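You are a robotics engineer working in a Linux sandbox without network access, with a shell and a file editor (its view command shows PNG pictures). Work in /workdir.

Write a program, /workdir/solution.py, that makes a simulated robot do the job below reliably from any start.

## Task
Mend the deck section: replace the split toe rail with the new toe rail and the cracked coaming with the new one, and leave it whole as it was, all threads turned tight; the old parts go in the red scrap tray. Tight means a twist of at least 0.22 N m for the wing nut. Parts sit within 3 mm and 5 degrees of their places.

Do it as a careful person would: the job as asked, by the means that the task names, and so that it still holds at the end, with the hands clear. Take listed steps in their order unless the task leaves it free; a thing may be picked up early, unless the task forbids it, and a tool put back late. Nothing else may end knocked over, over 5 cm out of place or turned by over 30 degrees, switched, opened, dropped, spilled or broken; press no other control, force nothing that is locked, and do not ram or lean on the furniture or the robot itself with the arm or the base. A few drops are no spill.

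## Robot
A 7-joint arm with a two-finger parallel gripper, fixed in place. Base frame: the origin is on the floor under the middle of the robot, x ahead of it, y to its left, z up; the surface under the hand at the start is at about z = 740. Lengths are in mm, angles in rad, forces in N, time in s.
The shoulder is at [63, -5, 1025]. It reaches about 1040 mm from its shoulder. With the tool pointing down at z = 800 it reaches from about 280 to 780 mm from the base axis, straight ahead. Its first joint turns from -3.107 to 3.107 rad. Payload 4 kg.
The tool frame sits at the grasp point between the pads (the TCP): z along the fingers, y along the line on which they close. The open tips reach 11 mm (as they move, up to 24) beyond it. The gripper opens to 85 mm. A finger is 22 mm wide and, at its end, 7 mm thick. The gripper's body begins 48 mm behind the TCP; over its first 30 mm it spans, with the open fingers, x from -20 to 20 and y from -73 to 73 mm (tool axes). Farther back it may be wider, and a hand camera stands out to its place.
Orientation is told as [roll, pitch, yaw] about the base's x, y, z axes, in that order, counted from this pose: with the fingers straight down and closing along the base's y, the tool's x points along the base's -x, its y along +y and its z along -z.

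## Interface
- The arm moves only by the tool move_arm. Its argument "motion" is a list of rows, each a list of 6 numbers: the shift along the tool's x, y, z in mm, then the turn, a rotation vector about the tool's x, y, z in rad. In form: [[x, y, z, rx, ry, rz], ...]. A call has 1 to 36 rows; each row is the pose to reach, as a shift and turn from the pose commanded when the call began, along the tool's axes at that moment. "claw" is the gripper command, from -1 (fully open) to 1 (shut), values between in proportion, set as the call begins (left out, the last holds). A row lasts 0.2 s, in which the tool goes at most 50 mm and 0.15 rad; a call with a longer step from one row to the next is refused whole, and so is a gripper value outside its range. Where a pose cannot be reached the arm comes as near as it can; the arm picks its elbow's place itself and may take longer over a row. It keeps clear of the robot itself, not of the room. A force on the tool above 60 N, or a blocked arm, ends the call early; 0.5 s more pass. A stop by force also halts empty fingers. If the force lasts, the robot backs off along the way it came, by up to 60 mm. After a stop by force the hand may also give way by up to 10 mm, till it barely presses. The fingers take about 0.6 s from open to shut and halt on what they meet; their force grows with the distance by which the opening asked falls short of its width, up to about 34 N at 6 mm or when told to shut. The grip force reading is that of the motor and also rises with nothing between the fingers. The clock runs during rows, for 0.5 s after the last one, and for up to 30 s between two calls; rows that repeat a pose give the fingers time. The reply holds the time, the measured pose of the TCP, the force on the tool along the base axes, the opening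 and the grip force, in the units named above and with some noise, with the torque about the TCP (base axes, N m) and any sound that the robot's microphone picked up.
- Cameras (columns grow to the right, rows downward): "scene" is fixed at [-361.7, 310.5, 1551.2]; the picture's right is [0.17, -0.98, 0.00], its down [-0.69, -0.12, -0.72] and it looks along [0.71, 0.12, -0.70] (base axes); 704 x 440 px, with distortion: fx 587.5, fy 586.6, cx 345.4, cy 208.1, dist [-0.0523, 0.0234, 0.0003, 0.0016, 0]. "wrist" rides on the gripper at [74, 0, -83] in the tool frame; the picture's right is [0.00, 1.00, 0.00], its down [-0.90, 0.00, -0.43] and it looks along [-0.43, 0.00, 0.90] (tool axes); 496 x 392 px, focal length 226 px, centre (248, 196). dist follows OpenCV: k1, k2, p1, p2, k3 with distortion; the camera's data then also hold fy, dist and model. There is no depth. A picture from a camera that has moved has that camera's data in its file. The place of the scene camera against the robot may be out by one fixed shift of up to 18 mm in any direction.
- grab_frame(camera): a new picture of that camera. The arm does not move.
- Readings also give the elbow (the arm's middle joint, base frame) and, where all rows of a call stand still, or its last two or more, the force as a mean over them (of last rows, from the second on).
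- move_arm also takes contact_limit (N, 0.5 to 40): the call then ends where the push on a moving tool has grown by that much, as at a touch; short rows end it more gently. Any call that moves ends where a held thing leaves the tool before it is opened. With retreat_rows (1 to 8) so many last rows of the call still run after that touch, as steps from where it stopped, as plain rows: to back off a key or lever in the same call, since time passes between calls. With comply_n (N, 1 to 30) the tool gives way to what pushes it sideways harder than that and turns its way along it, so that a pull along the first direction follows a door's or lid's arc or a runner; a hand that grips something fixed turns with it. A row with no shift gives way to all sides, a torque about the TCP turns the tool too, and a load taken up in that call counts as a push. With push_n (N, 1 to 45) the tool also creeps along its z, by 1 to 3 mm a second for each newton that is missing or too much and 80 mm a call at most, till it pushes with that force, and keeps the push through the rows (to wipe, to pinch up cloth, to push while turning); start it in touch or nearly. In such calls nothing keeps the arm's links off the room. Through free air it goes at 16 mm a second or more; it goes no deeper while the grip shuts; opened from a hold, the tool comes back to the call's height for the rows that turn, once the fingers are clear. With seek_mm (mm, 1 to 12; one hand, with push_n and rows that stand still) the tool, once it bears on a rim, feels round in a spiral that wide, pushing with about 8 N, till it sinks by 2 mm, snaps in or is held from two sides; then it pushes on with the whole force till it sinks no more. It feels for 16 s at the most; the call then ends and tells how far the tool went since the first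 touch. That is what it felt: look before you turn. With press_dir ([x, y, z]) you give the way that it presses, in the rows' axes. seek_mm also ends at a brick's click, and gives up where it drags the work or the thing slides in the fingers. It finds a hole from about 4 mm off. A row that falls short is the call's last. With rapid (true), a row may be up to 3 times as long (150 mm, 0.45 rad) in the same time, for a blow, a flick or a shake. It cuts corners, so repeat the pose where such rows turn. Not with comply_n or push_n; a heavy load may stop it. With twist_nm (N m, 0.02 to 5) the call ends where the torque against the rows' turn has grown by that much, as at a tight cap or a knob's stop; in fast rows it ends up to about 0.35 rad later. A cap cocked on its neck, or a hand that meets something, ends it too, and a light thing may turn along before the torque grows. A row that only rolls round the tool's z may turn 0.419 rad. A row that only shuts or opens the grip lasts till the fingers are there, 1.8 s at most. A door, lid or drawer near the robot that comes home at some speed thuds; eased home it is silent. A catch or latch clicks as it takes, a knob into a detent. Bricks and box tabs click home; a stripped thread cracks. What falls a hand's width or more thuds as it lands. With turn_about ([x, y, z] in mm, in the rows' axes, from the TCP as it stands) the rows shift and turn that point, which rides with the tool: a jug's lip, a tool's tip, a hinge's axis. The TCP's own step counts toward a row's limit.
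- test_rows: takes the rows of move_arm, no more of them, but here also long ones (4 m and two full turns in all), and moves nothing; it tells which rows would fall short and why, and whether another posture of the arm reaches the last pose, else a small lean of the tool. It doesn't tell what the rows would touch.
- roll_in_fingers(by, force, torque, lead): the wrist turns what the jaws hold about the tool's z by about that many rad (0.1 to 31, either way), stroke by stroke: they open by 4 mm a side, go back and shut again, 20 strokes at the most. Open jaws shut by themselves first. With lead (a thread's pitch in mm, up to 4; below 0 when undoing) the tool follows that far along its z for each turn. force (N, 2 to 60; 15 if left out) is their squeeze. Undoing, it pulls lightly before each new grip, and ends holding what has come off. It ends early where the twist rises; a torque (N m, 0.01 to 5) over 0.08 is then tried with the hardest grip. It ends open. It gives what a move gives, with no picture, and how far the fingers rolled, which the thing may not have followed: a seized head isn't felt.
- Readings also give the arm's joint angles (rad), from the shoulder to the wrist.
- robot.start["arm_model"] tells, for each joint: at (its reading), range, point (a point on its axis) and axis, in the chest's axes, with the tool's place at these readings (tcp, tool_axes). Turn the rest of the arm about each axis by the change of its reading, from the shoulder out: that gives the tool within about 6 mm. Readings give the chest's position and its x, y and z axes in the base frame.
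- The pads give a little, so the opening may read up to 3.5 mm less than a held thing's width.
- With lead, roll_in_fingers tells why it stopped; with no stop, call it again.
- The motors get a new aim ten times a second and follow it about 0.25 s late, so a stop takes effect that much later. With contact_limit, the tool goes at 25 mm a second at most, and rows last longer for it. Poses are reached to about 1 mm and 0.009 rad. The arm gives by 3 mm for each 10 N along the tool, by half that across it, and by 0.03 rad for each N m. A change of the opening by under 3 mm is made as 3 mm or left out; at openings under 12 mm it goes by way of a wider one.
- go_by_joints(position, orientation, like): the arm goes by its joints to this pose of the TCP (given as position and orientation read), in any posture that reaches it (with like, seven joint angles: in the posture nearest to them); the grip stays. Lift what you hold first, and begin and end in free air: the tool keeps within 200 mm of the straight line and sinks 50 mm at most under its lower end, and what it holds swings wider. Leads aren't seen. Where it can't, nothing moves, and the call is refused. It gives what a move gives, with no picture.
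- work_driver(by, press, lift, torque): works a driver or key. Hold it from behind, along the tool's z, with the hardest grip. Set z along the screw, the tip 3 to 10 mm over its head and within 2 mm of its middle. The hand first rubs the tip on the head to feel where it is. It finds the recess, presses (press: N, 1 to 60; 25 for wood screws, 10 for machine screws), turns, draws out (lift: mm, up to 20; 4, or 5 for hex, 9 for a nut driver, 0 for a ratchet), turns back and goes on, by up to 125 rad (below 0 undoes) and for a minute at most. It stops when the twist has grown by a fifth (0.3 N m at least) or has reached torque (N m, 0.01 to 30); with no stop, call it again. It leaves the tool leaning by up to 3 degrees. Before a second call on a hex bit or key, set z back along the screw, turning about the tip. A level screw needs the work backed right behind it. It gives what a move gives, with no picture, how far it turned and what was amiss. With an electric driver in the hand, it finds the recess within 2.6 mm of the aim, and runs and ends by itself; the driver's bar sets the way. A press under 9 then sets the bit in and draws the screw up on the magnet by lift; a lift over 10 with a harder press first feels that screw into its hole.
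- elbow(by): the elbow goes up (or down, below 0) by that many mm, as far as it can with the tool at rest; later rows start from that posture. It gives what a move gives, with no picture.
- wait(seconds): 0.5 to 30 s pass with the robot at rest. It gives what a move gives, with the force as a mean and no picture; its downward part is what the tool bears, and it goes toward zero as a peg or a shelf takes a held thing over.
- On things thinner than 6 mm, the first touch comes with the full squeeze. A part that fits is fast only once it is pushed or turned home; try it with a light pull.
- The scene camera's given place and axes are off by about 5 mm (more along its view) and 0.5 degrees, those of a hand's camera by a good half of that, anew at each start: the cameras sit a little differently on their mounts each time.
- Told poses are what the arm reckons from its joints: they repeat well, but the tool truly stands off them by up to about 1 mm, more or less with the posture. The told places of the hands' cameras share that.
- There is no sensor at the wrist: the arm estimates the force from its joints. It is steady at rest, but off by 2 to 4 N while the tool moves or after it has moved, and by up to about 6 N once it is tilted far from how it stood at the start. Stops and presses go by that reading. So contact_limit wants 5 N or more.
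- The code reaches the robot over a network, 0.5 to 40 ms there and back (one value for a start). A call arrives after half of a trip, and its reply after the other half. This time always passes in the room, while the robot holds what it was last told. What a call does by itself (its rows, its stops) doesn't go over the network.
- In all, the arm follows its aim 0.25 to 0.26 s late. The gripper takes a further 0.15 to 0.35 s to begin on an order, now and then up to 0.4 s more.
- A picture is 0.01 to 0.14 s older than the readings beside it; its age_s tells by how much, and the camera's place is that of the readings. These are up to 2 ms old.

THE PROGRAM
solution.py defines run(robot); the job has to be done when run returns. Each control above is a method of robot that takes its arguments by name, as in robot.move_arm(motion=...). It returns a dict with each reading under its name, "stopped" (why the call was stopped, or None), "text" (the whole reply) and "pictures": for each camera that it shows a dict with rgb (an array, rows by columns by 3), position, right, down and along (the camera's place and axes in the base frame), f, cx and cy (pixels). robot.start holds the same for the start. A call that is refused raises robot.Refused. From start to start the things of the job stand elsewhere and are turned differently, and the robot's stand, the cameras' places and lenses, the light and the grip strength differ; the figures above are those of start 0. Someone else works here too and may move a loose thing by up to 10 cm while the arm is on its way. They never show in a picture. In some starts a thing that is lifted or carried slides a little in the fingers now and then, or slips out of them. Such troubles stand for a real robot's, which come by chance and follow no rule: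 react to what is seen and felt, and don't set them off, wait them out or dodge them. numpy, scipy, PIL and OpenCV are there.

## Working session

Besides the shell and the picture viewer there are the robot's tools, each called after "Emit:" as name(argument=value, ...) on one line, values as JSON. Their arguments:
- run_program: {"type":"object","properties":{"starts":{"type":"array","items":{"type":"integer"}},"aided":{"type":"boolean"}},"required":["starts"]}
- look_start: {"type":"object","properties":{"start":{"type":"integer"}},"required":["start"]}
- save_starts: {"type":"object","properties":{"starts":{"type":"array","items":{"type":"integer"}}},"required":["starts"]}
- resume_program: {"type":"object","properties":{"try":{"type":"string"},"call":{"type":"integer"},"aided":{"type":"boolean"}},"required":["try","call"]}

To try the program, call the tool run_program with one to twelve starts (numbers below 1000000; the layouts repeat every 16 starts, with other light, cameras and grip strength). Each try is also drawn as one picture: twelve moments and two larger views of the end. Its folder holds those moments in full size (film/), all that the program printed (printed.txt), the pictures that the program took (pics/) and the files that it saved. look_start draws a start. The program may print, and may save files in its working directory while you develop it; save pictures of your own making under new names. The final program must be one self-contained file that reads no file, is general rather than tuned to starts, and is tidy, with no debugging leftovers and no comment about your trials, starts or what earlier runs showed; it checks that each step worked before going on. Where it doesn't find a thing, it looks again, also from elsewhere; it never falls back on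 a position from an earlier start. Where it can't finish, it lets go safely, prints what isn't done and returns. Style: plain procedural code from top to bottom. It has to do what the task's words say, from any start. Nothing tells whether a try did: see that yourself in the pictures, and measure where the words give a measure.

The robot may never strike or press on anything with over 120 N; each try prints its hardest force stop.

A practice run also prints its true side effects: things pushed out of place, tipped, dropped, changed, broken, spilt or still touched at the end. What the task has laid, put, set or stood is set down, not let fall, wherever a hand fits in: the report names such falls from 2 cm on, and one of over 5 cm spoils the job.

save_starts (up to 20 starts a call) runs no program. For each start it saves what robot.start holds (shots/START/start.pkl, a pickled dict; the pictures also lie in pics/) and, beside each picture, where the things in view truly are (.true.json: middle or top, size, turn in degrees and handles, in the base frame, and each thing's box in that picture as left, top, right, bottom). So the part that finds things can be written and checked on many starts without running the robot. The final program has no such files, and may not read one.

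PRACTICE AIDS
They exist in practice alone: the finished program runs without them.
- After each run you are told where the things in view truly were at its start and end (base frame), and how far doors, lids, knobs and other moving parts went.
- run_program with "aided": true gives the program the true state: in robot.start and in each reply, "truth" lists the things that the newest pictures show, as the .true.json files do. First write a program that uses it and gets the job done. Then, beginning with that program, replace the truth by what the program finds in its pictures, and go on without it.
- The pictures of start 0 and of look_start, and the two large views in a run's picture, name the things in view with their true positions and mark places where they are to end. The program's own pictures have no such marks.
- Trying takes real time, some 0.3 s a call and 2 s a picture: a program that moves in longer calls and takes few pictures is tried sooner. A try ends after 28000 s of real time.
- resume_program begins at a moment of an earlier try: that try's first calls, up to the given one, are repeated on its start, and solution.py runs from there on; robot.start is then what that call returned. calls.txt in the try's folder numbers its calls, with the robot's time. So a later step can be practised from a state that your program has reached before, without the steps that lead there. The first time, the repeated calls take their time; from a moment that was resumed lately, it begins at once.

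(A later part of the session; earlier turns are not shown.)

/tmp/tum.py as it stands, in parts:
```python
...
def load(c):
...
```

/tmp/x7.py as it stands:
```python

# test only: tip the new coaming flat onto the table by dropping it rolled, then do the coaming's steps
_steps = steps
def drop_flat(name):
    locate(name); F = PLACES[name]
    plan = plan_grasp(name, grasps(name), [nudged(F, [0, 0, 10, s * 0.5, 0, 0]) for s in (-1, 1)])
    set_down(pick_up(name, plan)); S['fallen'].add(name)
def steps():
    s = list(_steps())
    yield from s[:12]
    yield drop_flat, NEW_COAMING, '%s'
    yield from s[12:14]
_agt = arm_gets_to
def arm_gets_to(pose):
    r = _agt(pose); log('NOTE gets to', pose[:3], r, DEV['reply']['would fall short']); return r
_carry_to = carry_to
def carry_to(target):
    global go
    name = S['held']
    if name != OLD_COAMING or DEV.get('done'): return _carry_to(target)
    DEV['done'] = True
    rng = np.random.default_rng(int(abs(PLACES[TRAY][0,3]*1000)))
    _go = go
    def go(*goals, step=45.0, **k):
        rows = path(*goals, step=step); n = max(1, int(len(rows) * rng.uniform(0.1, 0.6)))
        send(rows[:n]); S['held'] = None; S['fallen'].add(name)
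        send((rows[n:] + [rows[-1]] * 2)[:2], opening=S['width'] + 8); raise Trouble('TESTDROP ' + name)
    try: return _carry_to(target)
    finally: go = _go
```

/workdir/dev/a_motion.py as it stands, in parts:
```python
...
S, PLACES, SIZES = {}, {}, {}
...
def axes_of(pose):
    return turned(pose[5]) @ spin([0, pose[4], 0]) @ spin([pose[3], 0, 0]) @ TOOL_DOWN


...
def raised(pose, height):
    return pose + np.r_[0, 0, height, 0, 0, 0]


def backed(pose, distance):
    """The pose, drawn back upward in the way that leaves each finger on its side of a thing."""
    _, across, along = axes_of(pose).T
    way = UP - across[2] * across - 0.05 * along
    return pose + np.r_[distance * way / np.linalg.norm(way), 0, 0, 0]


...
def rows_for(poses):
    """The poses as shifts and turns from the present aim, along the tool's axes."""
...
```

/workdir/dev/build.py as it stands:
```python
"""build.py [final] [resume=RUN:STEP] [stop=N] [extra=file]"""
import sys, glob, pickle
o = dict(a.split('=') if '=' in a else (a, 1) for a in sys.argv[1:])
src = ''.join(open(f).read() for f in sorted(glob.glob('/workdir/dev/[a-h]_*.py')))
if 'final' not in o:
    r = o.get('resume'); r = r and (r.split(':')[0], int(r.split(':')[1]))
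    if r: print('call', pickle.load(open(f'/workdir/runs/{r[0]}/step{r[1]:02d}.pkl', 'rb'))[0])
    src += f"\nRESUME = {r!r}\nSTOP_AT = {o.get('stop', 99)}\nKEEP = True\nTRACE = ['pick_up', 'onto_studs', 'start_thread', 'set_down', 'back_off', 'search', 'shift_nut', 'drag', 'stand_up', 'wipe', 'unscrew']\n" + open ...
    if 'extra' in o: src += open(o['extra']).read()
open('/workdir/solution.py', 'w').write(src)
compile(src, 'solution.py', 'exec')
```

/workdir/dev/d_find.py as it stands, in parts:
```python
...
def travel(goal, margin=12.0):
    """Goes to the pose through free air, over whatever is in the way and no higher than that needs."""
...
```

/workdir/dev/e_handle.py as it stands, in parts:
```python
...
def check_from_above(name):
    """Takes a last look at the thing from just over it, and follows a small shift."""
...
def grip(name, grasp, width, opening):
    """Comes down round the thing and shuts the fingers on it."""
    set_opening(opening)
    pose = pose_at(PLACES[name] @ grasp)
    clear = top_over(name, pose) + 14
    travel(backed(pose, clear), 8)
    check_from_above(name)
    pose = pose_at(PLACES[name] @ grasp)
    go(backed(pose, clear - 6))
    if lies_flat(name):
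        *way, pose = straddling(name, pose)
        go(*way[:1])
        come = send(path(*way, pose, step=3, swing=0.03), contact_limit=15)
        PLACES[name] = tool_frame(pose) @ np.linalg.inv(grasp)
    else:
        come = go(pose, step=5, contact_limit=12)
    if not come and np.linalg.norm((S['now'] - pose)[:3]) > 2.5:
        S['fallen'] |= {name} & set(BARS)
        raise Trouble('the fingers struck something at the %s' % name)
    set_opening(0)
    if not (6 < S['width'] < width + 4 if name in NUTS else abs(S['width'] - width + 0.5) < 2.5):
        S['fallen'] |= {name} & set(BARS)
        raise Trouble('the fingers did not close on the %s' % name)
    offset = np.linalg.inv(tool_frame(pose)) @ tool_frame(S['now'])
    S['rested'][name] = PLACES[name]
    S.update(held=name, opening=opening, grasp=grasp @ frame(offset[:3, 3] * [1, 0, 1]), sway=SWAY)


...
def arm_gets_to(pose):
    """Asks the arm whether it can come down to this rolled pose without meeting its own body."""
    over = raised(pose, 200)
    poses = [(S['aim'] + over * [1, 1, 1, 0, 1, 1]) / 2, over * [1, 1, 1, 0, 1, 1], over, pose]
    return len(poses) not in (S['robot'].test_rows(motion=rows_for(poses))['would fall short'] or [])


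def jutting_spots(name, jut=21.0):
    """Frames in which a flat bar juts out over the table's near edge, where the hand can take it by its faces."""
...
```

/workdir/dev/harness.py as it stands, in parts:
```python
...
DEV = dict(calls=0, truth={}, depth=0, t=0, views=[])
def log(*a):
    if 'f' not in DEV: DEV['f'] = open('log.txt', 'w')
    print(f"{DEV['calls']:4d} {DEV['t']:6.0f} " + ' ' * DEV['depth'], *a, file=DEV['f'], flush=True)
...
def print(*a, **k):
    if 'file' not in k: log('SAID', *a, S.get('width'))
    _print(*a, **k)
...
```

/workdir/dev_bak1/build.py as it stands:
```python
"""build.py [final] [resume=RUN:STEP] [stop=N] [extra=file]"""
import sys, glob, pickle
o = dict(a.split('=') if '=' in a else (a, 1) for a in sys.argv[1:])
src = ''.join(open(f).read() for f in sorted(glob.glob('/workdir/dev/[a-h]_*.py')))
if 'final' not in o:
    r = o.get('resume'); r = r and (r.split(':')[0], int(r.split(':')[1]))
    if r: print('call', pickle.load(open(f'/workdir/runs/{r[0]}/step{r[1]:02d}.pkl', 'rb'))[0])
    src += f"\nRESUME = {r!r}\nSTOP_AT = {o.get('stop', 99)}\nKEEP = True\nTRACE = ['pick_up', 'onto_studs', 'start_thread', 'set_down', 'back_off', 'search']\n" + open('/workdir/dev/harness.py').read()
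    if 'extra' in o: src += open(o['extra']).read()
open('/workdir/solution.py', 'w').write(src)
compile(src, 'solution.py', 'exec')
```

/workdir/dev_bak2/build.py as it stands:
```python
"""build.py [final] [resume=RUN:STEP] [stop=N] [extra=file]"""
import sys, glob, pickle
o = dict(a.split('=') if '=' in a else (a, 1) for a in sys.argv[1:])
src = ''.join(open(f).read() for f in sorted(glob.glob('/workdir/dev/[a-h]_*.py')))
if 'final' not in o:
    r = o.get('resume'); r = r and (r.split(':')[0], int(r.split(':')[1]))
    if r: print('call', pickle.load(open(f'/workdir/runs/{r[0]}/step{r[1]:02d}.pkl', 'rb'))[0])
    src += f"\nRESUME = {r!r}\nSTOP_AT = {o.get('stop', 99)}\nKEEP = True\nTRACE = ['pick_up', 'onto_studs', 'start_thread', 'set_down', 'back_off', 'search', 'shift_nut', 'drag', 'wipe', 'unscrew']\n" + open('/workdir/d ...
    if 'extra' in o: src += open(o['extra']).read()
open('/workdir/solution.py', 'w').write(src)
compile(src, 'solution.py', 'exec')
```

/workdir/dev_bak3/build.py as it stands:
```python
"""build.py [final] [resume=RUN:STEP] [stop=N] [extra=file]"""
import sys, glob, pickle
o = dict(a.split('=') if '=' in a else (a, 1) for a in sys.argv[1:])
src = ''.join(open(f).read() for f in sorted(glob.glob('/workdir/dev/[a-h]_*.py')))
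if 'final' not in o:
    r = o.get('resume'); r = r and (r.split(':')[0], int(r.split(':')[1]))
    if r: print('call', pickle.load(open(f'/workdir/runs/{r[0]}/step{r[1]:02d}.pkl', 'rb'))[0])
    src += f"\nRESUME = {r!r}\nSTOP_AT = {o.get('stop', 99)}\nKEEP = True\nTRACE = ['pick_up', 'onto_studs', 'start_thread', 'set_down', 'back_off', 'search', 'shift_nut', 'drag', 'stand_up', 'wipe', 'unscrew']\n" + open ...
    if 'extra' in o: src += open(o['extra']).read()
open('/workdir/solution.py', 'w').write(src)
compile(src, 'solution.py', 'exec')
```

```bash
cd /workdir && cat >> /tmp/x7.py <<'E'
def arm_gets_to(pose):
    over = raised(pose, 200)
    poses = [(S['aim'] + over * [1, 1, 1, 0, 1, 1]) / 2, over * [1, 1, 1, 0, 1, 1], over, pose]
    r = S['robot'].test_rows(motion=rows_for(poses))
    log('NOTE gets', pose, {k: v for k, v in r.items() if k not in ('pictures',)})
    return False
def stand_up(name):
    jutting_spots(name); raise SystemExit
E
python dev/build.py extra=/tmp/x7.py resume=041_start56:13
```

```text
call 686
```

Emit:
resume_program(try="041_start56", call=686, aided=true)

```text
start 56: the program ran to its end; ended at 1222 s after 28 calls; force stops 0; side effects: none; picture: runs/043_start56/film.png
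truly, at the start (base frame, mm): new toe rail middle [325.0, 671.0, 759.0], turned 38.0 degrees; sheet track middle [366.0, 366.0, 825.0], turned -45.0 degrees; new coaming middle [218.0, 755.0, 782.0], turned 23.0 degrees; coaming cap middle [443.0, 443.0, 872.0], turned -45.0 degrees; wing nut middle [295.0, 436.0, 840.0], turned -45.0 degrees; wing nut middle [436.0, 295.0, 840.0], turned -45.0 degrees; wing nut middle [373.0, 514.0, 888.0], turned -45.0 degrees; wing nut middle [514.0, 373.0, 888.0], turned -45.0 degrees; split toe rail middle [366.0, 366.0, 801.0], turned -45.0 degrees; cracked coaming middle [443.0, 443.0, 824.0], turned -45.0 degrees; red scrap tray top [654.0, 209.0, 744.0], turned -45.0 degrees
truly, at the end (base frame, mm): new toe rail middle [365.0, 366.0, 801.0], turned -45.0 degrees; sheet track middle [366.0, 365.0, 825.0], turned -45.0 degrees; new coaming middle [227.0, 725.0, 752.0], turned 23.0 degrees; coaming cap middle [511.0, 510.0, 746.0], turned -45.0 degrees; wing nut middle [295.0, 436.0, 840.0], turned 89.0 degrees; wing nut middle [436.0, 295.0, 840.0], turned 88.0 degrees; wing nut middle [215.0, 569.0, 751.0], turned 112.0 degrees; wing nut middle [366.0, 648.0, 751.0], turned 113.0 degrees; split toe rail middle [629.0, 234.0, 763.0], turned -135.0 degrees; cracked coaming middle [687.0, 178.0, 771.0], turned -135.0 degrees; red scrap tray top [654.0, 209.0, 744.0], turned -45.0 degrees
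```

```bash
cd /workdir && grep -a "NOTE gets" runs/043_start56/log.txt | cut -c1-900 | head -8; grep -ac "NOTE gets" runs/043_start56/log.txt
```

```text
 700   1220  NOTE gets [-29.6 536.  752.    1.6   0.   -0.8] {'stopped': None, 'text': "would fall short: row 3, 4 (row 3: the arm would meet the robot's body; short by 0.0 mm and 0.07 rad; another posture of the arm reaches the last pose)", 'would fall short': "row 3, 4 (row 3: the arm would meet the robot's body; short by 0.0 mm and 0.07 rad; another posture of the arm reaches the last pose)", 'truth': [{'name': 'new toe rail', 'centre': [365.0, 366.0, 801.0], 'size': [320.0, 32.0, 38.0], 'yaw': -45.0, 'tilt': 0, 'foot_top_z': [782.0, 820.0]}, {'name': 'sheet track', 'centre': [366.0, 365.0, 825.0], 'size': [270.0, 24.0, 10.0], 'yaw': -45.0, 'tilt': 0, 'foot_top_z': [820.0, 830.0]}, {'name': 'new coaming', 'centre': [227.0, 725.0, 752.0], 'size': [320.0, 24.0, 84.0], 'yaw': 23.0, 'tilt': 90, 'foot_top_z': [740.0, 764.0]}, {'name': 'coaming cap', 'centre': [511.0, 510.0, 746.0], 'size':
 701   1220  NOTE gets [-43.7 550.2 752.    1.6   0.   -0.8] {'stopped': None, 'text': "would fall short: row 3, 4 (row 3: the arm would meet the robot's body; short by 0.0 mm and 0.122 rad; another posture of the arm reaches the last pose)", 'would fall short': "row 3, 4 (row 3: the arm would meet the robot's body; short by 0.0 mm and 0.122 rad; another posture of the arm reaches the last pose)", 'truth': [{'name': 'new toe rail', 'centre': [365.0, 366.0, 801.0], 'size': [320.0, 32.0, 38.0], 'yaw': -45.0, 'tilt': 0, 'foot_top_z': [782.0, 820.0]}, {'name': 'sheet track', 'centre': [366.0, 365.0, 825.0], 'size': [270.0, 24.0, 10.0], 'yaw': -45.0, 'tilt': 0, 'foot_top_z': [820.0, 830.0]}, {'name': 'new coaming', 'centre': [227.0, 725.0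, 752.0], 'size': [320.0, 24.0, 84.0], 'yaw': 23.0, 'tilt': 90, 'foot_top_z': [740.0, 764.0]}, {'name': 'coaming cap', 'centre': [511.0, 510.0, 746.0], 'size
 702   1220  NOTE gets [-57.8 564.3 752.    1.6   0.   -0.8] {'stopped': None, 'text': "would fall short: row 3, 4 (row 3: the arm would meet the robot's body; short by 0.0 mm and 0.14 rad; another posture of the arm reaches the last pose)", 'would fall short': "row 3, 4 (row 3: the arm would meet the robot's body; short by 0.0 mm and 0.14 rad; another posture of the arm reaches the last pose)", 'truth': [{'name': 'new toe rail', 'centre': [365.0, 366.0, 801.0], 'size': [320.0, 32.0, 38.0], 'yaw': -45.0, 'tilt': 0, 'foot_top_z': [782.0, 820.0]}, {'name': 'sheet track', 'centre': [366.0, 365.0, 825.0], 'size': [270.0, 24.0, 10.0], 'yaw': -45.0, 'tilt': 0, 'foot_top_z': [820.0, 830.0]}, {'name': 'new coaming', 'centre': [227.0, 725.0, 752.0], 'size': [320.0, 24.0, 84.0], 'yaw': 23.0, 'tilt': 90, 'foot_top_z': [740.0, 764.0]}, {'name': 'coaming cap', 'centre': [511.0, 510.0, 746.0], 'size':
 703   1220  NOTE gets [-72.  578.5 752.    1.6   0.   -0.8] {'stopped': None, 'text': "would fall short: row 3, 4 (row 3: the arm would meet the robot's body; short by 0.0 mm and 0.122 rad; another posture of the arm reaches the last pose)", 'would fall short': "row 3, 4 (row 3: the arm would meet the robot's body; short by 0.0 mm and 0.122 rad; another posture of the arm reaches the last pose)", 'truth': [{'name': 'new toe rail', 'centre': [365.0, 366.0, 801.0], 'size': [320.0, 32.0, 38.0], 'yaw': -45.0, 'tilt': 0, 'foot_top_z': [782.0, 820.0]}, {'name': 'sheet track', 'centre': [366.0, 365.0, 825.0], 'size': [270.0, 24.0, 10.0], 'yaw': -45.0, 'tilt': 0, 'foot_top_z': [820.0, 830.0]}, {'name': 'new coaming', 'centre': [227.0, 725.0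, 752.0], 'size': [320.0, 24.0, 84.0], 'yaw': 23.0, 'tilt': 90, 'foot_top_z': [740.0, 764.0]}, {'name': 'coaming cap', 'centre': [511.0, 510.0, 746.0], 'size
 704   1220  NOTE gets [-86.1 592.6 752.    1.6   0.   -0.8] {'stopped': None, 'text': "would fall short: row 3, 4 (row 3: the arm would meet the robot's body; short by 0.0 mm and 0.122 rad; another posture of the arm reaches the last pose)", 'would fall short': "row 3, 4 (row 3: the arm would meet the robot's body; short by 0.0 mm and 0.122 rad; another posture of the arm reaches the last pose)", 'truth': [{'name': 'new toe rail', 'centre': [365.0, 366.0, 801.0], 'size': [320.0, 32.0, 38.0], 'yaw': -45.0, 'tilt': 0, 'foot_top_z': [782.0, 820.0]}, {'name': 'sheet track', 'centre': [366.0, 365.0, 825.0], 'size': [270.0, 24.0, 10.0], 'yaw': -45.0, 'tilt': 0, 'foot_top_z': [820.0, 830.0]}, {'name': 'new coaming', 'centre': [227.0, 725.0, 752.0], 'size': [320.0, 24.0, 84.0], 'yaw': 23.0, 'tilt': 90, 'foot_top_z': [740.0, 764.0]}, {'name': 'coaming cap', 'centre': [511.0, 510.0, 746.0], 'size
 705   1220  NOTE gets [-100.2  606.8  752.     1.6    0.    -0.8] {'stopped': None, 'text': "would fall short: row 3, 4 (row 3: the arm would meet the robot's body; short by 0.0 mm and 0.14 rad; another posture of the arm reaches the last pose)", 'would fall short': "row 3, 4 (row 3: the arm would meet the robot's body; short by 0.0 mm and 0.14 rad; another posture of the arm reaches the last pose)", 'truth': [{'name': 'new toe rail', 'centre': [365.0, 366.0, 801.0], 'size': [320.0, 32.0, 38.0], 'yaw': -45.0, 'tilt': 0, 'foot_top_z': [782.0, 820.0]}, {'name': 'sheet track', 'centre': [366.0, 365.0, 825.0], 'size': [270.0, 24.0, 10.0], 'yaw': -45.0, 'tilt': 0, 'foot_top_z': [820.0, 830.0]}, {'name': 'new coaming', 'centre': [227.0,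 725.0, 752.0], 'size': [320.0, 24.0, 84.0], 'yaw': 23.0, 'tilt': 90, 'foot_top_z': [740.0, 764.0]}, {'name': 'coaming cap', 'centre': [511.0, 510.0, 746.0], '
 706   1220  NOTE gets [-114.3  620.9  752.     1.6    0.    -0.8] {'stopped': None, 'text': "would fall short: row 3, 4 (row 3: the arm would meet the robot's body; short by 0.0 mm and 0.175 rad; another posture of the arm reaches the last pose)", 'would fall short': "row 3, 4 (row 3: the arm would meet the robot's body; short by 0.0 mm and 0.175 rad; another posture of the arm reaches the last pose)", 'truth': [{'name': 'new toe rail', 'centre': [365.0, 366.0, 801.0], 'size': [320.0, 32.0, 38.0], 'yaw': -45.0, 'tilt': 0, 'foot_top_z': [782.0, 820.0]}, {'name': 'sheet track', 'centre': [366.0, 365.0, 825.0], 'size': [270.0, 24.0, 10.0], 'yaw': -45.0, 'tilt': 0, 'foot_top_z': [820.0, 830.0]}, {'name': 'new coaming', 'centre': [227.0, 725.0, 752.0], 'size': [320.0, 24.0, 84.0], 'yaw': 23.0, 'tilt': 90, 'foot_top_z': [740.0, 764.0]}, {'name': 'coaming cap', 'centre': [511.0, 510.0, 746.0],
 707   1220  NOTE gets [-128.5  635.1  752.     1.6    0.    -0.8] {'stopped': None, 'text': "would fall short: row 3, 4 (row 3: the arm would meet the robot's body; short by 0.0 mm and 0.209 rad; another posture of the arm reaches the last pose)", 'would fall short': "row 3, 4 (row 3: the arm would meet the robot's body; short by 0.0 mm and 0.209 rad; another posture of the arm reaches the last pose)", 'truth': [{'name': 'new toe rail', 'centre': [365.0, 366.0, 801.0], 'size': [320.0, 32.0, 38.0], 'yaw': -45.0, 'tilt': 0, 'foot_top_z': [782.0, 820.0]}, {'name': 'sheet track', 'centre': [366.0, 365.0, 825.0], 'size': [270.0, 24.0, 10.0], 'yaw': -45.0, 'tilt': 0, 'foot_top_z': [820.0, 830.0]}, {'name': 'new coaming', 'centre': [227.0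, 725.0, 752.0], 'size': [320.0, 24.0, 84.0], 'yaw': 23.0, 'tilt': 90, 'foot_top_z': [740.0, 764.0]}, {'name': 'coaming cap', 'centre': [511.0, 510.0, 746.0],
15
```

```bash
cd /workdir && grep -a "NOTE gets" runs/043_start56/log.txt | sed -e "s/'would fall short':.*'truth'.*//" | cut -c1-260 | tail -8;  grep -a "NOTE gets" runs/043_start56/log.txt | tail -1 | cut -c1-500
```

```text
 707   1220  NOTE gets [-128.5  635.1  752.     1.6    0.    -0.8] {'stopped': None, 'text': "would fall short: row 3, 4 (row 3: the arm would meet the robot's body; short by 0.0 mm and 0.209 rad; another posture of the arm reaches the last pose)", 
 708   1220  NOTE gets [-142.6  649.2  752.     1.6    0.    -0.8] {'stopped': None, 'text': "would fall short: row 3, 4 (row 3: the arm would meet the robot's body; short by 0.0 mm and 0.262 rad; another posture of the arm reaches the last pose)", 
 709   1220  NOTE gets [-156.7  663.4  752.     1.6    0.    -0.8] {'stopped': None, 'text': "would fall short: row 3, 4 (row 3: the arm would meet the robot's body; short by 0.0 mm and 1.204 rad; another posture of the arm reaches the last pose)", 
 710   1220  NOTE gets [ 662.9 -157.5  752.    -1.6   -0.    -3.9] {'stopped': None, 'text': 'every row is in reach', 'every row is in reach': '', 'truth': [{'name': 'new toe rail', 'centre': [365.0, 366.0, 801.0], 'size': [320.0, 32.0, 38.0], 'yaw': -45.0, 't
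 711   1220  NOTE gets [-170.9  677.5  752.     1.6    0.    -0.8] {'stopped': None, 'text': 'would fall short: row 1, 2, 3, 4 (row 1: joint 4 at its end (1 is at the shoulder); short by 11.0 mm and 0.052 rad; another posture of the arm reaches the last pose)'
 712   1220  NOTE gets [ 677.  -171.6  752.    -1.6   -0.    -3.9] {'stopped': None, 'text': 'every row is in reach', 'every row is in reach': '', 'truth': [{'name': 'new toe rail', 'centre': [365.0, 366.0, 801.0], 'size': [320.0, 32.0, 38.0], 'yaw': -45.0, 't
 713   1220  NOTE gets [-185.   691.7  752.     1.6    0.    -0.8] {'stopped': None, 'text': 'would fall short: row 1, 2, 3, 4 (row 1: joint 4 at its end (1 is at the shoulder); short by 65.0 mm and 0.262 rad; another posture of the arm reaches the last pose)'
 714   1220  NOTE gets [ 691.1 -185.8  752.    -1.6   -0.    -3.9] {'stopped': None, 'text': 'every row is in reach', 'every row is in reach': '', 'truth': [{'name': 'new toe rail', 'centre': [365.0, 366.0, 801.0], 'size': [320.0, 32.0, 38.0], 'yaw': -45.0, 't
 714   1220  NOTE gets [ 691.1 -185.8  752.    -1.6   -0.    -3.9] {'stopped': None, 'text': 'every row is in reach', 'every row is in reach': '', 'truth': [{'name': 'new toe rail', 'centre': [365.0, 366.0, 801.0], 'size': [320.0, 32.0, 38.0], 'yaw': -45.0, 'tilt': 0, 'foot_top_z': [782.0, 820.0]}, {'name': 'sheet track', 'centre': [366.0, 365.0, 825.0], 'size': [270.0, 24.0, 10.0], 'yaw': -45.0, 'tilt': 0, 'foot_top_z': [820.0, 830.0]}, {'name': 'new coaming', 'centre': [227.0, 725.0, 752.0], '
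```

```bash
cd /workdir && python - <<'E'
import re
p='dev/e_handle.py'; s=open(p).read()
s=s.replace("""    return len(poses) not in (S['robot'].test_rows(motion=rows_for(poses))['would fall short'] or [])""","""    return 'fall short' not in S['robot'].test_rows(motion=rows_for(poses))['text']""")
open(p,'w').write(s)
s=open('/tmp/x7.py').read()
s=s[:s.rindex('def arm_gets_to(pose):')]
s=s.replace(", DEV['reply']['would fall short'])", ", DEV['reply']['text'][:80])")
open('/tmp/x7.py','w').write(s)
E
python dev/build.py extra=/tmp/x7.py resume=041_start56:13
```

```text
call 686
```

Emit:
resume_program(try="041_start56", call=686, aided=true)

```text
start 56: the program ran to its end; ended at 1339 s after 101 calls; force stops 0; side effects: none; picture: runs/044_start56/film.png
truly, at the start (base frame, mm): new toe rail middle [325.0, 671.0, 759.0], turned 38.0 degrees; sheet track middle [366.0, 366.0, 825.0], turned -45.0 degrees; new coaming middle [218.0, 755.0, 782.0], turned 23.0 degrees; coaming cap middle [443.0, 443.0, 872.0], turned -45.0 degrees; wing nut middle [295.0, 436.0, 840.0], turned -45.0 degrees; wing nut middle [436.0, 295.0, 840.0], turned -45.0 degrees; wing nut middle [373.0, 514.0, 888.0], turned -45.0 degrees; wing nut middle [514.0, 373.0, 888.0], turned -45.0 degrees; split toe rail middle [366.0, 366.0, 801.0], turned -45.0 degrees; cracked coaming middle [443.0, 443.0, 824.0], turned -45.0 degrees; red scrap tray top [654.0, 209.0, 744.0], turned -45.0 degrees
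truly, at the end (base frame, mm): new toe rail middle [365.0, 366.0, 801.0], turned -45.0 degrees; sheet track middle [366.0, 365.0, 825.0], turned -45.0 degrees; new coaming middle [442.0, 444.0, 824.0], turned -45.0 degrees; coaming cap middle [444.0, 443.0, 872.0], turned -45.0 degrees; wing nut middle [295.0, 436.0, 840.0], turned 89.0 degrees; wing nut middle [436.0, 295.0, 840.0], turned 88.0 degrees; wing nut middle [215.0, 569.0, 751.0], turned 112.0 degrees; wing nut middle [366.0, 648.0, 751.0], turned 113.0 degrees; split toe rail middle [629.0, 234.0, 763.0], turned -135.0 degrees; cracked coaming middle [687.0, 178.0, 771.0], turned -135.0 degrees; red scrap tray top [654.0, 209.0, 744.0], turned -45.0 degrees; red scrap tray middle [654.0, 209.0, 757.0], turned -45.0 degrees
The deck section is mended.
```

```bash
cd /workdir && grep -av "NOTE gets" runs/044_start56/log.txt | cut -c1-220 | head -70
```

```text
 686      0  === STEP 13 fit_bar new coaming
 699   1220  NOTE tumbled new coaming 4 Q 1.05 side True at [-352.4   99.6   -9. ] yaw -112 up 1.00 err [-0.7 -0.3  0. ] 0.0 tilt 90 2s
 699   1220  > stand_up new coaming
 714   1220   plan_grasp new coaming shift [-0.  0.  9.] lean 0.45 open 108.0 twist -1.4 -1.3 endlean 0.45 
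 714   1220   > pick_up new coaming
 719   1233    fit new coaming q 1.00 at [-352.2   99.1   -9. ] yaw 68 up 1.00 err [ 0.2 -0.1  0. ] 0.1 tilt 90 
 726   1243    in hand new coaming True n 27 q 0.60 at [-341.9   94.6   10.7] yaw 68 up 1.00 err [-0.7 -0.2 -0.3] 0.1 tilt 90
 726   1243   > set_down new coaming
 730   1255    in hand new coaming True n 27 q 0.60 at [ 580.3 -164.9   22.9] yaw 0 up 1.00 err [-0.1 -0.5 -0.1] 0.0 tilt 90
 732   1258    lower new coaming short 8.5 w 84.0 touch at [ 579.9 -164.9   -9. ] yaw 0 up 1.00 err [-0.5 -0.5  0. ] -0.0 tilt 90 
 737   1263  fit new coaming q 0.88 at [ 581.4 -165.1   -9. ] yaw 0 up 0.00 err [ 0.2 -0.   0.1] 0.0 tilt 90 
 737   1263  plan_grasp new coaming shift [10.  0. 52.] lean 0.00 open 48.0 twist 1.1 -1.6 endlean 0.00 
 737   1263  > pick_up new coaming
 742   1270   fit new coaming q 0.86 at [ 580.6 -159.6   -9. ] yaw 4 up 0.00 err [-0.2  0.  -5.4] 3.9 tilt 90 
 748   1276   in hand new coaming True n 1 q 1.00 at [ 580.7 -159.2   23.7] yaw 4 up -0.00 err [ 0.6 -0.3 -5.1] 3.9 tilt 90
 748   1276  > onto_studs new coaming
 752   1287   in hand new coaming True n 1 q 1.00 at [ -0.3  52.4 198. ] yaw 0 up 1.00 err [-0.1 -0.  -6. ] 0.2 tilt 4
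 755   1291   lower new coaming short 0.6 w 24.1  at [ -1.1  52.6 162.7] yaw 0 up 1.00 err [ 0.6  0.1 -5.3] 0.2 tilt 3 
 756   1296   lower new coaming short 2.6 w 24.1  at [ 0.6 52.7 56.9] yaw 0 up 1.00 err [ 2.3  0.3 -6.1] -0.0 tilt 0 
 761   1305  fit new coaming q 0.92 at [-1.1 52.5 63. ] yaw -0 up 1.00 err [0.5 0.1 0. ] -0.1 tilt 0 
 761   1305  === STEP 14 fit_bar coaming cap
 764   1308  fit coaming cap q 1.00 at [  0.7 148.4 -15. ] yaw 0 up 1.00 err [0.3 0.6 0. ] 0.1 tilt 0 
 764   1308  plan_grasp coaming cap shift [-10.    0.   19.2] lean 0.00 open 46.0 twist 1.5 1.5 endlean 0.00 
 764   1308  > pick_up coaming cap
 768   1314   fit coaming cap q 1.00 at [  0.2 147.9 -15. ] yaw 0 up 1.00 err [-0.2  0.1  0. ] 0.1 tilt 0 
 774   1319   in hand coaming cap True n 1 q 1.00 at [ -0.1 147.5   5.4] yaw 0 up 1.00 err [-0.5 -0.3  0.4] 0.3 tilt 0
 774   1319  > onto_studs coaming cap
 777   1323   in hand coaming cap True n 1 q 0.71 at [  0.8  53.2 162. ] yaw -0 up 1.00 err [0.4 0.1 0. ] -0.2 tilt 0
 780   1328   lower coaming cap short -0.4 w 30.0  at [ -0.3  53.2 125.6] yaw -0 up 1.00 err [-0.1 -0.7 -0.4] -0.2 tilt 0 
 781   1329   lower coaming cap short 7.3 w 30.0  at [  0.2  53.  110.7] yaw -0 up 1.00 err [-0.3 -0.1 -0.3] -0.2 tilt 0 
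 786   1336  fit coaming cap q 0.88 at [  0.2  53.  111. ] yaw -0 up 1.00 err [-0.3 -0.1  0. ] -0.3 tilt 0 
 787   1340  SAID The deck section is mended. 46.0
```

```bash
cd /workdir && python - <<'E'
p='dev/e_handle.py'; s=open(p).read()
s=s.replace("""    travel(backed(pose, clear), 8)
    check_from_above(name)
""","""    travel(backed(pose, clear), 8)
    if axes_of(pose)[2, 2] < -0.5:
        check_from_above(name)
""")
open(p,'w').write(s)
E
python dev/build.py extra=/tmp/x7.py resume=041_start49:13; ls runs/041_start58/step13.pkl;  python - <<'E'
import pickle
print(pickle.load(open('/workdir/runs/041_start58/step13.pkl','rb'))[0])
E
```

```text
call 705
runs/041_start58/step13.pkl
697
```

View /workdir/runs/044_start56/film.png

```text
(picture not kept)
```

Emit:
resume_program(try="041_start49", call=705, aided=true)

```text
start 49: the program ran to its end; ended at 1372 s after 98 calls; force stops 0; side effects: none; picture: runs/045_start49/film.png
truly, at the start (base frame, mm): new toe rail middle [271.0, 483.0, 759.0], turned 47.0 degrees; sheet track middle [401.0, 260.0, 825.0], turned -45.0 degrees; new coaming middle [276.0, 670.0, 782.0], turned 67.0 degrees; coaming cap middle [479.0, 337.0, 872.0], turned -45.0 degrees; wing nut middle [330.0, 330.0, 840.0], turned -45.0 degrees; wing nut middle [472.0, 189.0, 840.0], turned -45.0 degrees; wing nut middle [408.0, 408.0, 888.0], turned -45.0 degrees; wing nut middle [549.0, 267.0, 888.0], turned -45.0 degrees; split toe rail middle [401.0, 260.0, 801.0], turned -45.0 degrees; cracked coaming middle [479.0, 337.0, 824.0], turned -45.0 degrees; red scrap tray top [689.0, 103.0, 744.0], turned -45.0 degrees; red scrap tray middle [689.0, 103.0, 757.0], turned -45.0 degrees
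truly, at the end (base frame, mm): new toe rail middle [402.0, 259.0, 801.0], turned -45.0 degrees; sheet track middle [402.0, 260.0, 825.0], turned -45.0 degrees; new coaming middle [478.0, 337.0, 824.0], turned -45.0 degrees; coaming cap middle [479.0, 337.0, 872.0], turned -45.0 degrees; wing nut middle [330.0, 330.0, 840.0], turned 91.0 degrees; wing nut middle [472.0, 189.0, 840.0], turned -88.0 degrees; wing nut middle [401.0, 541.0, 751.0], turned 113.0 degrees; wing nut middle [663.0, 381.0, 751.0], turned -44.0 degrees; split toe rail middle [664.0, 129.0, 763.0], turned 45.0 degrees; cracked coaming middle [721.0, 72.0, 771.0], turned -135.0 degrees; red scrap tray top [690.0, 102.0, 744.0], turned -45.0 degrees
The deck section is mended.
```

```bash
cd /workdir && grep -av "NOTE gets" runs/045_start49/log.txt | cut -c1-200 | head -40; python dev/build.py extra=/tmp/x7.py resume=041_start58:13
```

```text
 705      0  === STEP 13 fit_bar new coaming
 718   1252  NOTE tumbled new coaming 4 Q 0.96 side True at [-402.8  133.    -9. ] yaw 113 up 1.00 err [1.7 1.5 0. ] -0.5 tilt 90 2s
 718   1252  > stand_up new coaming
 731   1252   plan_grasp new coaming shift [-0.  0.  9.] lean 0.45 open 108.0 twist -0.3 -0.9 endlean 0.45 
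 731   1252   > pick_up new coaming
 735   1262    fit new coaming q 1.00 at [-401.9  132.3   -9. ] yaw 113 up 1.00 err [0.7 1.  0. ] -0.4 tilt 90 
 742   1271    in hand new coaming True n 27 q 0.60 at [-391.8  136.5   11. ] yaw 112 up 1.00 err [ 0.  -0.5 -0. ] -0.5 tilt 90
 742   1271   > set_down new coaming
 746   1285    in hand new coaming True n 27 q 0.60 at [ 579.6 -161.9   22.1] yaw 0 up 1.00 err [-0.6  0.5  0.1] 0.2 tilt 90
 748   1289    lower new coaming short 8.5 w 84.0 touch at [ 580.7 -162.7   -9.2] yaw 0 up 1.00 err [-0.2  0.4 -0.2] 0.3 tilt 90 
 754   1296  fit new coaming q 0.87 at [ 580.7 -162.8   -9. ] yaw 0 up 0.00 err [-0.2  0.  -0.3] 0.0 tilt 90 
 754   1296  plan_grasp new coaming shift [-0.  0. 52.] lean -0.00 open 48.0 twist 1.2 -1.8 endlean 0.30 
 754   1296  > pick_up new coaming
 762   1308   in hand new coaming True n 1 q 1.00 at [ 583.1 -162.8   10.6] yaw 0 up 0.01 err [ 2.2  0.6 -0.2] 0.1 tilt 91
 762   1308  > onto_studs new coaming
 767   1323   in hand new coaming True n 1 q 1.00 at [ -0.5  52.8 198.1] yaw 0 up 1.00 err [ 0.6  0.5 -0.9] 0.1 tilt 180
 770   1327   lower new coaming short -0.2 w 23.9  at [  0.4  52.8 161.8] yaw 0 up 1.00 err [ 0.8  1.2 -1.2] 0.2 tilt 180 
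 771   1333   lower new coaming short 6.8 w 23.9 touch at [ 0.8 52.7 62. ] yaw 0 up 1.00 err [ 1.2  1.1 -1. ] 0.1 tilt 180 
 777   1340  fit new coaming q 0.81 at [-0.7 52.8 63. ] yaw -0 up 1.00 err [-0.3  1.1  0. ] -0.2 tilt 180 
 777   1340  === STEP 14 fit_bar coaming cap
 780   1343  fit coaming cap q 1.00 at [ -0.6 148.8 -15. ] yaw -0 up 1.00 err [-0.1  1.1  0. ] -0.4 tilt 0 
 780   1343  plan_grasp coaming cap shift [10.   0.  19.2] lean 0.00 open 46.0 twist -1.5 -1.4 endlean 0.00 
 780   1343  > pick_up coaming cap
 784   1350   fit coaming cap q 1.00 at [ -0.3 148.3 -15. ] yaw -0 up 1.00 err [0.2 0.5 0. ] -0.2 tilt 0 
 790   1354   in hand coaming cap True n 1 q 1.00 at [ -0.5 148.2   4.8] yaw -0 up 1.00 err [-0.7  1.1 -0.2] -0.3 tilt 0
 790   1354  > onto_studs coaming cap
 793   1359   in hand coaming cap True n 1 q 1.00 at [  0.5  53.2 162.6] yaw 0 up 1.00 err [ 0.3  0.9 -0.4] -0.0 tilt 0
 796   1363   lower coaming cap short -0.3 w 30.0  at [  0.3  52.8 125.7] yaw 0 up 1.00 err [-0.   0.4 -0.3] 0.1 tilt 0 
 797   1364   lower coaming cap short 7.8 w 30.0  at [  0.3  53.3 111.1] yaw 0 up 1.00 err [0.1 1.  0.1] -0.0 tilt 0 
 802   1369  fit coaming cap q 0.81 at [ -0.8  52.5 111. ] yaw 0 up 1.00 err [-1.   0.2  0. ] 0.2 tilt 0 
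 803   1372  SAID The deck section is mended. 46.0
call 697
```

Emit:
resume_program(try="041_start58", call=697, aided=true)

```text
start 58: the program ran to its end; ended at 1391 s after 104 calls; force stops 0; side effects: none; picture: runs/046_start58/film.png
truly, at the start (base frame, mm): new toe rail middle [200.0, 607.0, 759.0], turned 55.0 degrees; sheet track middle [330.0, 401.0, 825.0], turned -45.0 degrees; new coaming middle [175.0, 765.0, 782.0], turned 54.0 degrees; coaming cap middle [408.0, 479.0, 872.0], turned -45.0 degrees; wing nut middle [260.0, 472.0, 840.0], turned -45.0 degrees; wing nut middle [401.0, 330.0, 840.0], turned -45.0 degrees; wing nut middle [337.0, 549.0, 888.0], turned -45.0 degrees; wing nut middle [479.0, 408.0, 888.0], turned -45.0 degrees; split toe rail middle [330.0, 401.0, 801.0], turned -45.0 degrees; cracked coaming middle [408.0, 479.0, 824.0], turned -45.0 degrees; red scrap tray top [619.0, 244.0, 744.0], turned -45.0 degrees; red scrap tray middle [619.0, 244.0, 757.0], turned -45.0 degrees
truly, at the end (base frame, mm): new toe rail middle [330.0, 402.0, 801.0], turned 135.0 degrees; sheet track middle [331.0, 400.0, 825.0], turned -45.0 degrees; new coaming middle [407.0, 479.0, 824.0], turned -45.0 degrees; coaming cap middle [408.0, 480.0, 872.0], turned -45.0 degrees; wing nut middle [260.0, 472.0, 840.0], turned -86.0 degrees; wing nut middle [401.0, 330.0, 840.0], turned 90.0 degrees; wing nut middle [133.0, 556.0, 751.0], turned 132.0 degrees; wing nut middle [727.0, 162.0, 751.0], turned -37.0 degrees; split toe rail middle [595.0, 270.0, 763.0], turned -135.0 degrees; cracked coaming middle [645.0, 219.0, 786.0], turned -135.0 degrees; red scrap tray top [619.0, 244.0, 744.0], turned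 -45.0 degrees; red scrap tray middle [619.0, 244.0, 757.0], turned -45.0 degrees
The deck section is mended.
```

```bash
cd /workdir && grep -av "NOTE gets" runs/046_start58/log.txt | cut -c1-200 | head -40
```

```text
 697      0  === STEP 13 fit_bar new coaming
 710   1259  NOTE tumbled new coaming 4 Q 1.01 side True at [-338.3   98.5   -9. ] yaw 96 up 1.00 err [1.3 0.8 0. ] 0.3 tilt 90 2s
 710   1259  > stand_up new coaming
 727   1259   plan_grasp new coaming shift [-0.  0.  9.] lean 0.45 open 108.0 twist -0.9 -1.5 endlean 0.45 
 727   1259   > pick_up new coaming
 731   1270    fit new coaming q 1.00 at [-337.9   98.6   -9. ] yaw 96 up 1.00 err [1.4 0.4 0. ] 0.3 tilt 90 
 738   1279    in hand new coaming True n 27 q 0.60 at [-327.3  100.1   10.8] yaw 96 up 1.00 err [ 0.8  0.4 -0.2] 0.1 tilt 90
 738   1279   > set_down new coaming
 742   1294    in hand new coaming True n 27 q 0.60 at [ 580.2 -165.9   20.7] yaw -0 up 1.00 err [ 1.   1.1 -0.3] -0.3 tilt 90
 744   1297    lower new coaming short 6.5 w 84.0 touch at [ 580.3 -165.9   -9.3] yaw -0 up 1.00 err [ 1.1  1.2 -0.3] -0.3 tilt 90 
 750   1304  fit new coaming q 0.92 at [ 580.3 -165.3   -9. ] yaw -0 up 0.00 err [ 1.1  0.  -1.7] -0.3 tilt 90 
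 750   1304  fit new coaming q 0.11 at [ 577.  -159.8   21. ] yaw 13 up 1.00 err [-0.5  7.6 30. ] 13.4 tilt 90 
 750   1304  fit new coaming q 0.00 at [ 486.9 -172.    21. ] yaw -8 up 1.00 err [-90.7 -18.   30. ] -8.0 tilt 90 
 753   1309  fit new coaming q 0.90 at [ 580.7 -164.    -9. ] yaw -1 up 0.00 err [ 1.5  0.  -3.1] -0.9 tilt 90 
 753   1309  plan_grasp new coaming shift [10.  0. 52.] lean 0.00 open 48.0 twist 1.3 -1.7 endlean 0.00 
 753   1309  > pick_up new coaming
 761   1322   in hand new coaming True n 1 q 0.93 at [ 580.3 -164.    10.3] yaw -1 up 0.01 err [ 1.1 -0.7 -3. ] -1.1 tilt 90
 761   1322  > onto_studs new coaming
 766   1336   in hand new coaming True n 1 q 1.00 at [  1.8  52.8 197. ] yaw -0 up 1.00 err [ 0.6  0.8 -2. ] -0.1 tilt 1
 769   1340   lower new coaming short -0.7 w 23.9  at [  0.9  53.  161.3] yaw -0 up 1.00 err [ 1.1  1.  -1.7] -0.0 tilt 1 
 770   1345   lower new coaming short 5.5 w 23.9  at [ 0.7 53.2 61.1] yaw -0 up 1.00 err [ 0.9  1.3 -1.9] -0.1 tilt 0 
 775   1352  fit new coaming q 0.83 at [-0.3 53.9 63. ] yaw -0 up 1.00 err [-0.1  1.9  0. ] -0.1 tilt 0 
 775   1352  === STEP 14 fit_bar coaming cap
 778   1356  fit coaming cap q 1.00 at [   0.6 -150.4  -15. ] yaw 0 up 1.00 err [-0.2  2.7  0. ] 0.2 tilt 0 
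 778   1356  plan_grasp coaming cap shift [-10.    0.   19.2] lean 0.00 open 54.0 twist 1.3 1.4 endlean 0.00 
 778   1356  > pick_up coaming cap
 782   1363   fit coaming cap q 1.00 at [   0.4 -151.   -15. ] yaw 0 up 1.00 err [-0.4  2.1  0. ] 0.2 tilt 0 
 788   1369   in hand coaming cap True n 1 q 1.00 at [  -0.  -151.4    4.9] yaw 0 up 1.00 err [-0.8  0.3 -0.1] 0.3 tilt 0
 788   1369  > onto_studs coaming cap
 791   1374   in hand coaming cap True n 27 q 0.64 at [  0.4  52.7 161.5] yaw 0 up 1.00 err [-0.1 -0.   0.5] 0.4 tilt 0
 794   1378   lower coaming cap short -0.5 w 29.9  at [  0.1  53.4 125.5] yaw -0 up 1.00 err [-0.5  0.7  0.5] -0.1 tilt 4 
 795   1380   lower coaming cap short 6.9 w 29.9  at [  0.3  53.5 110.5] yaw -0 up 1.00 err [-0.3  0.8 -0.5] -0.0 tilt 0 
 800   1387  fit coaming cap q 0.95 at [ -1.4  54.4 111. ] yaw -0 up 1.00 err [-1.3  1.   0. ] -0.1 tilt 0 
 801   1391  SAID The deck section is mended. 54.1
```

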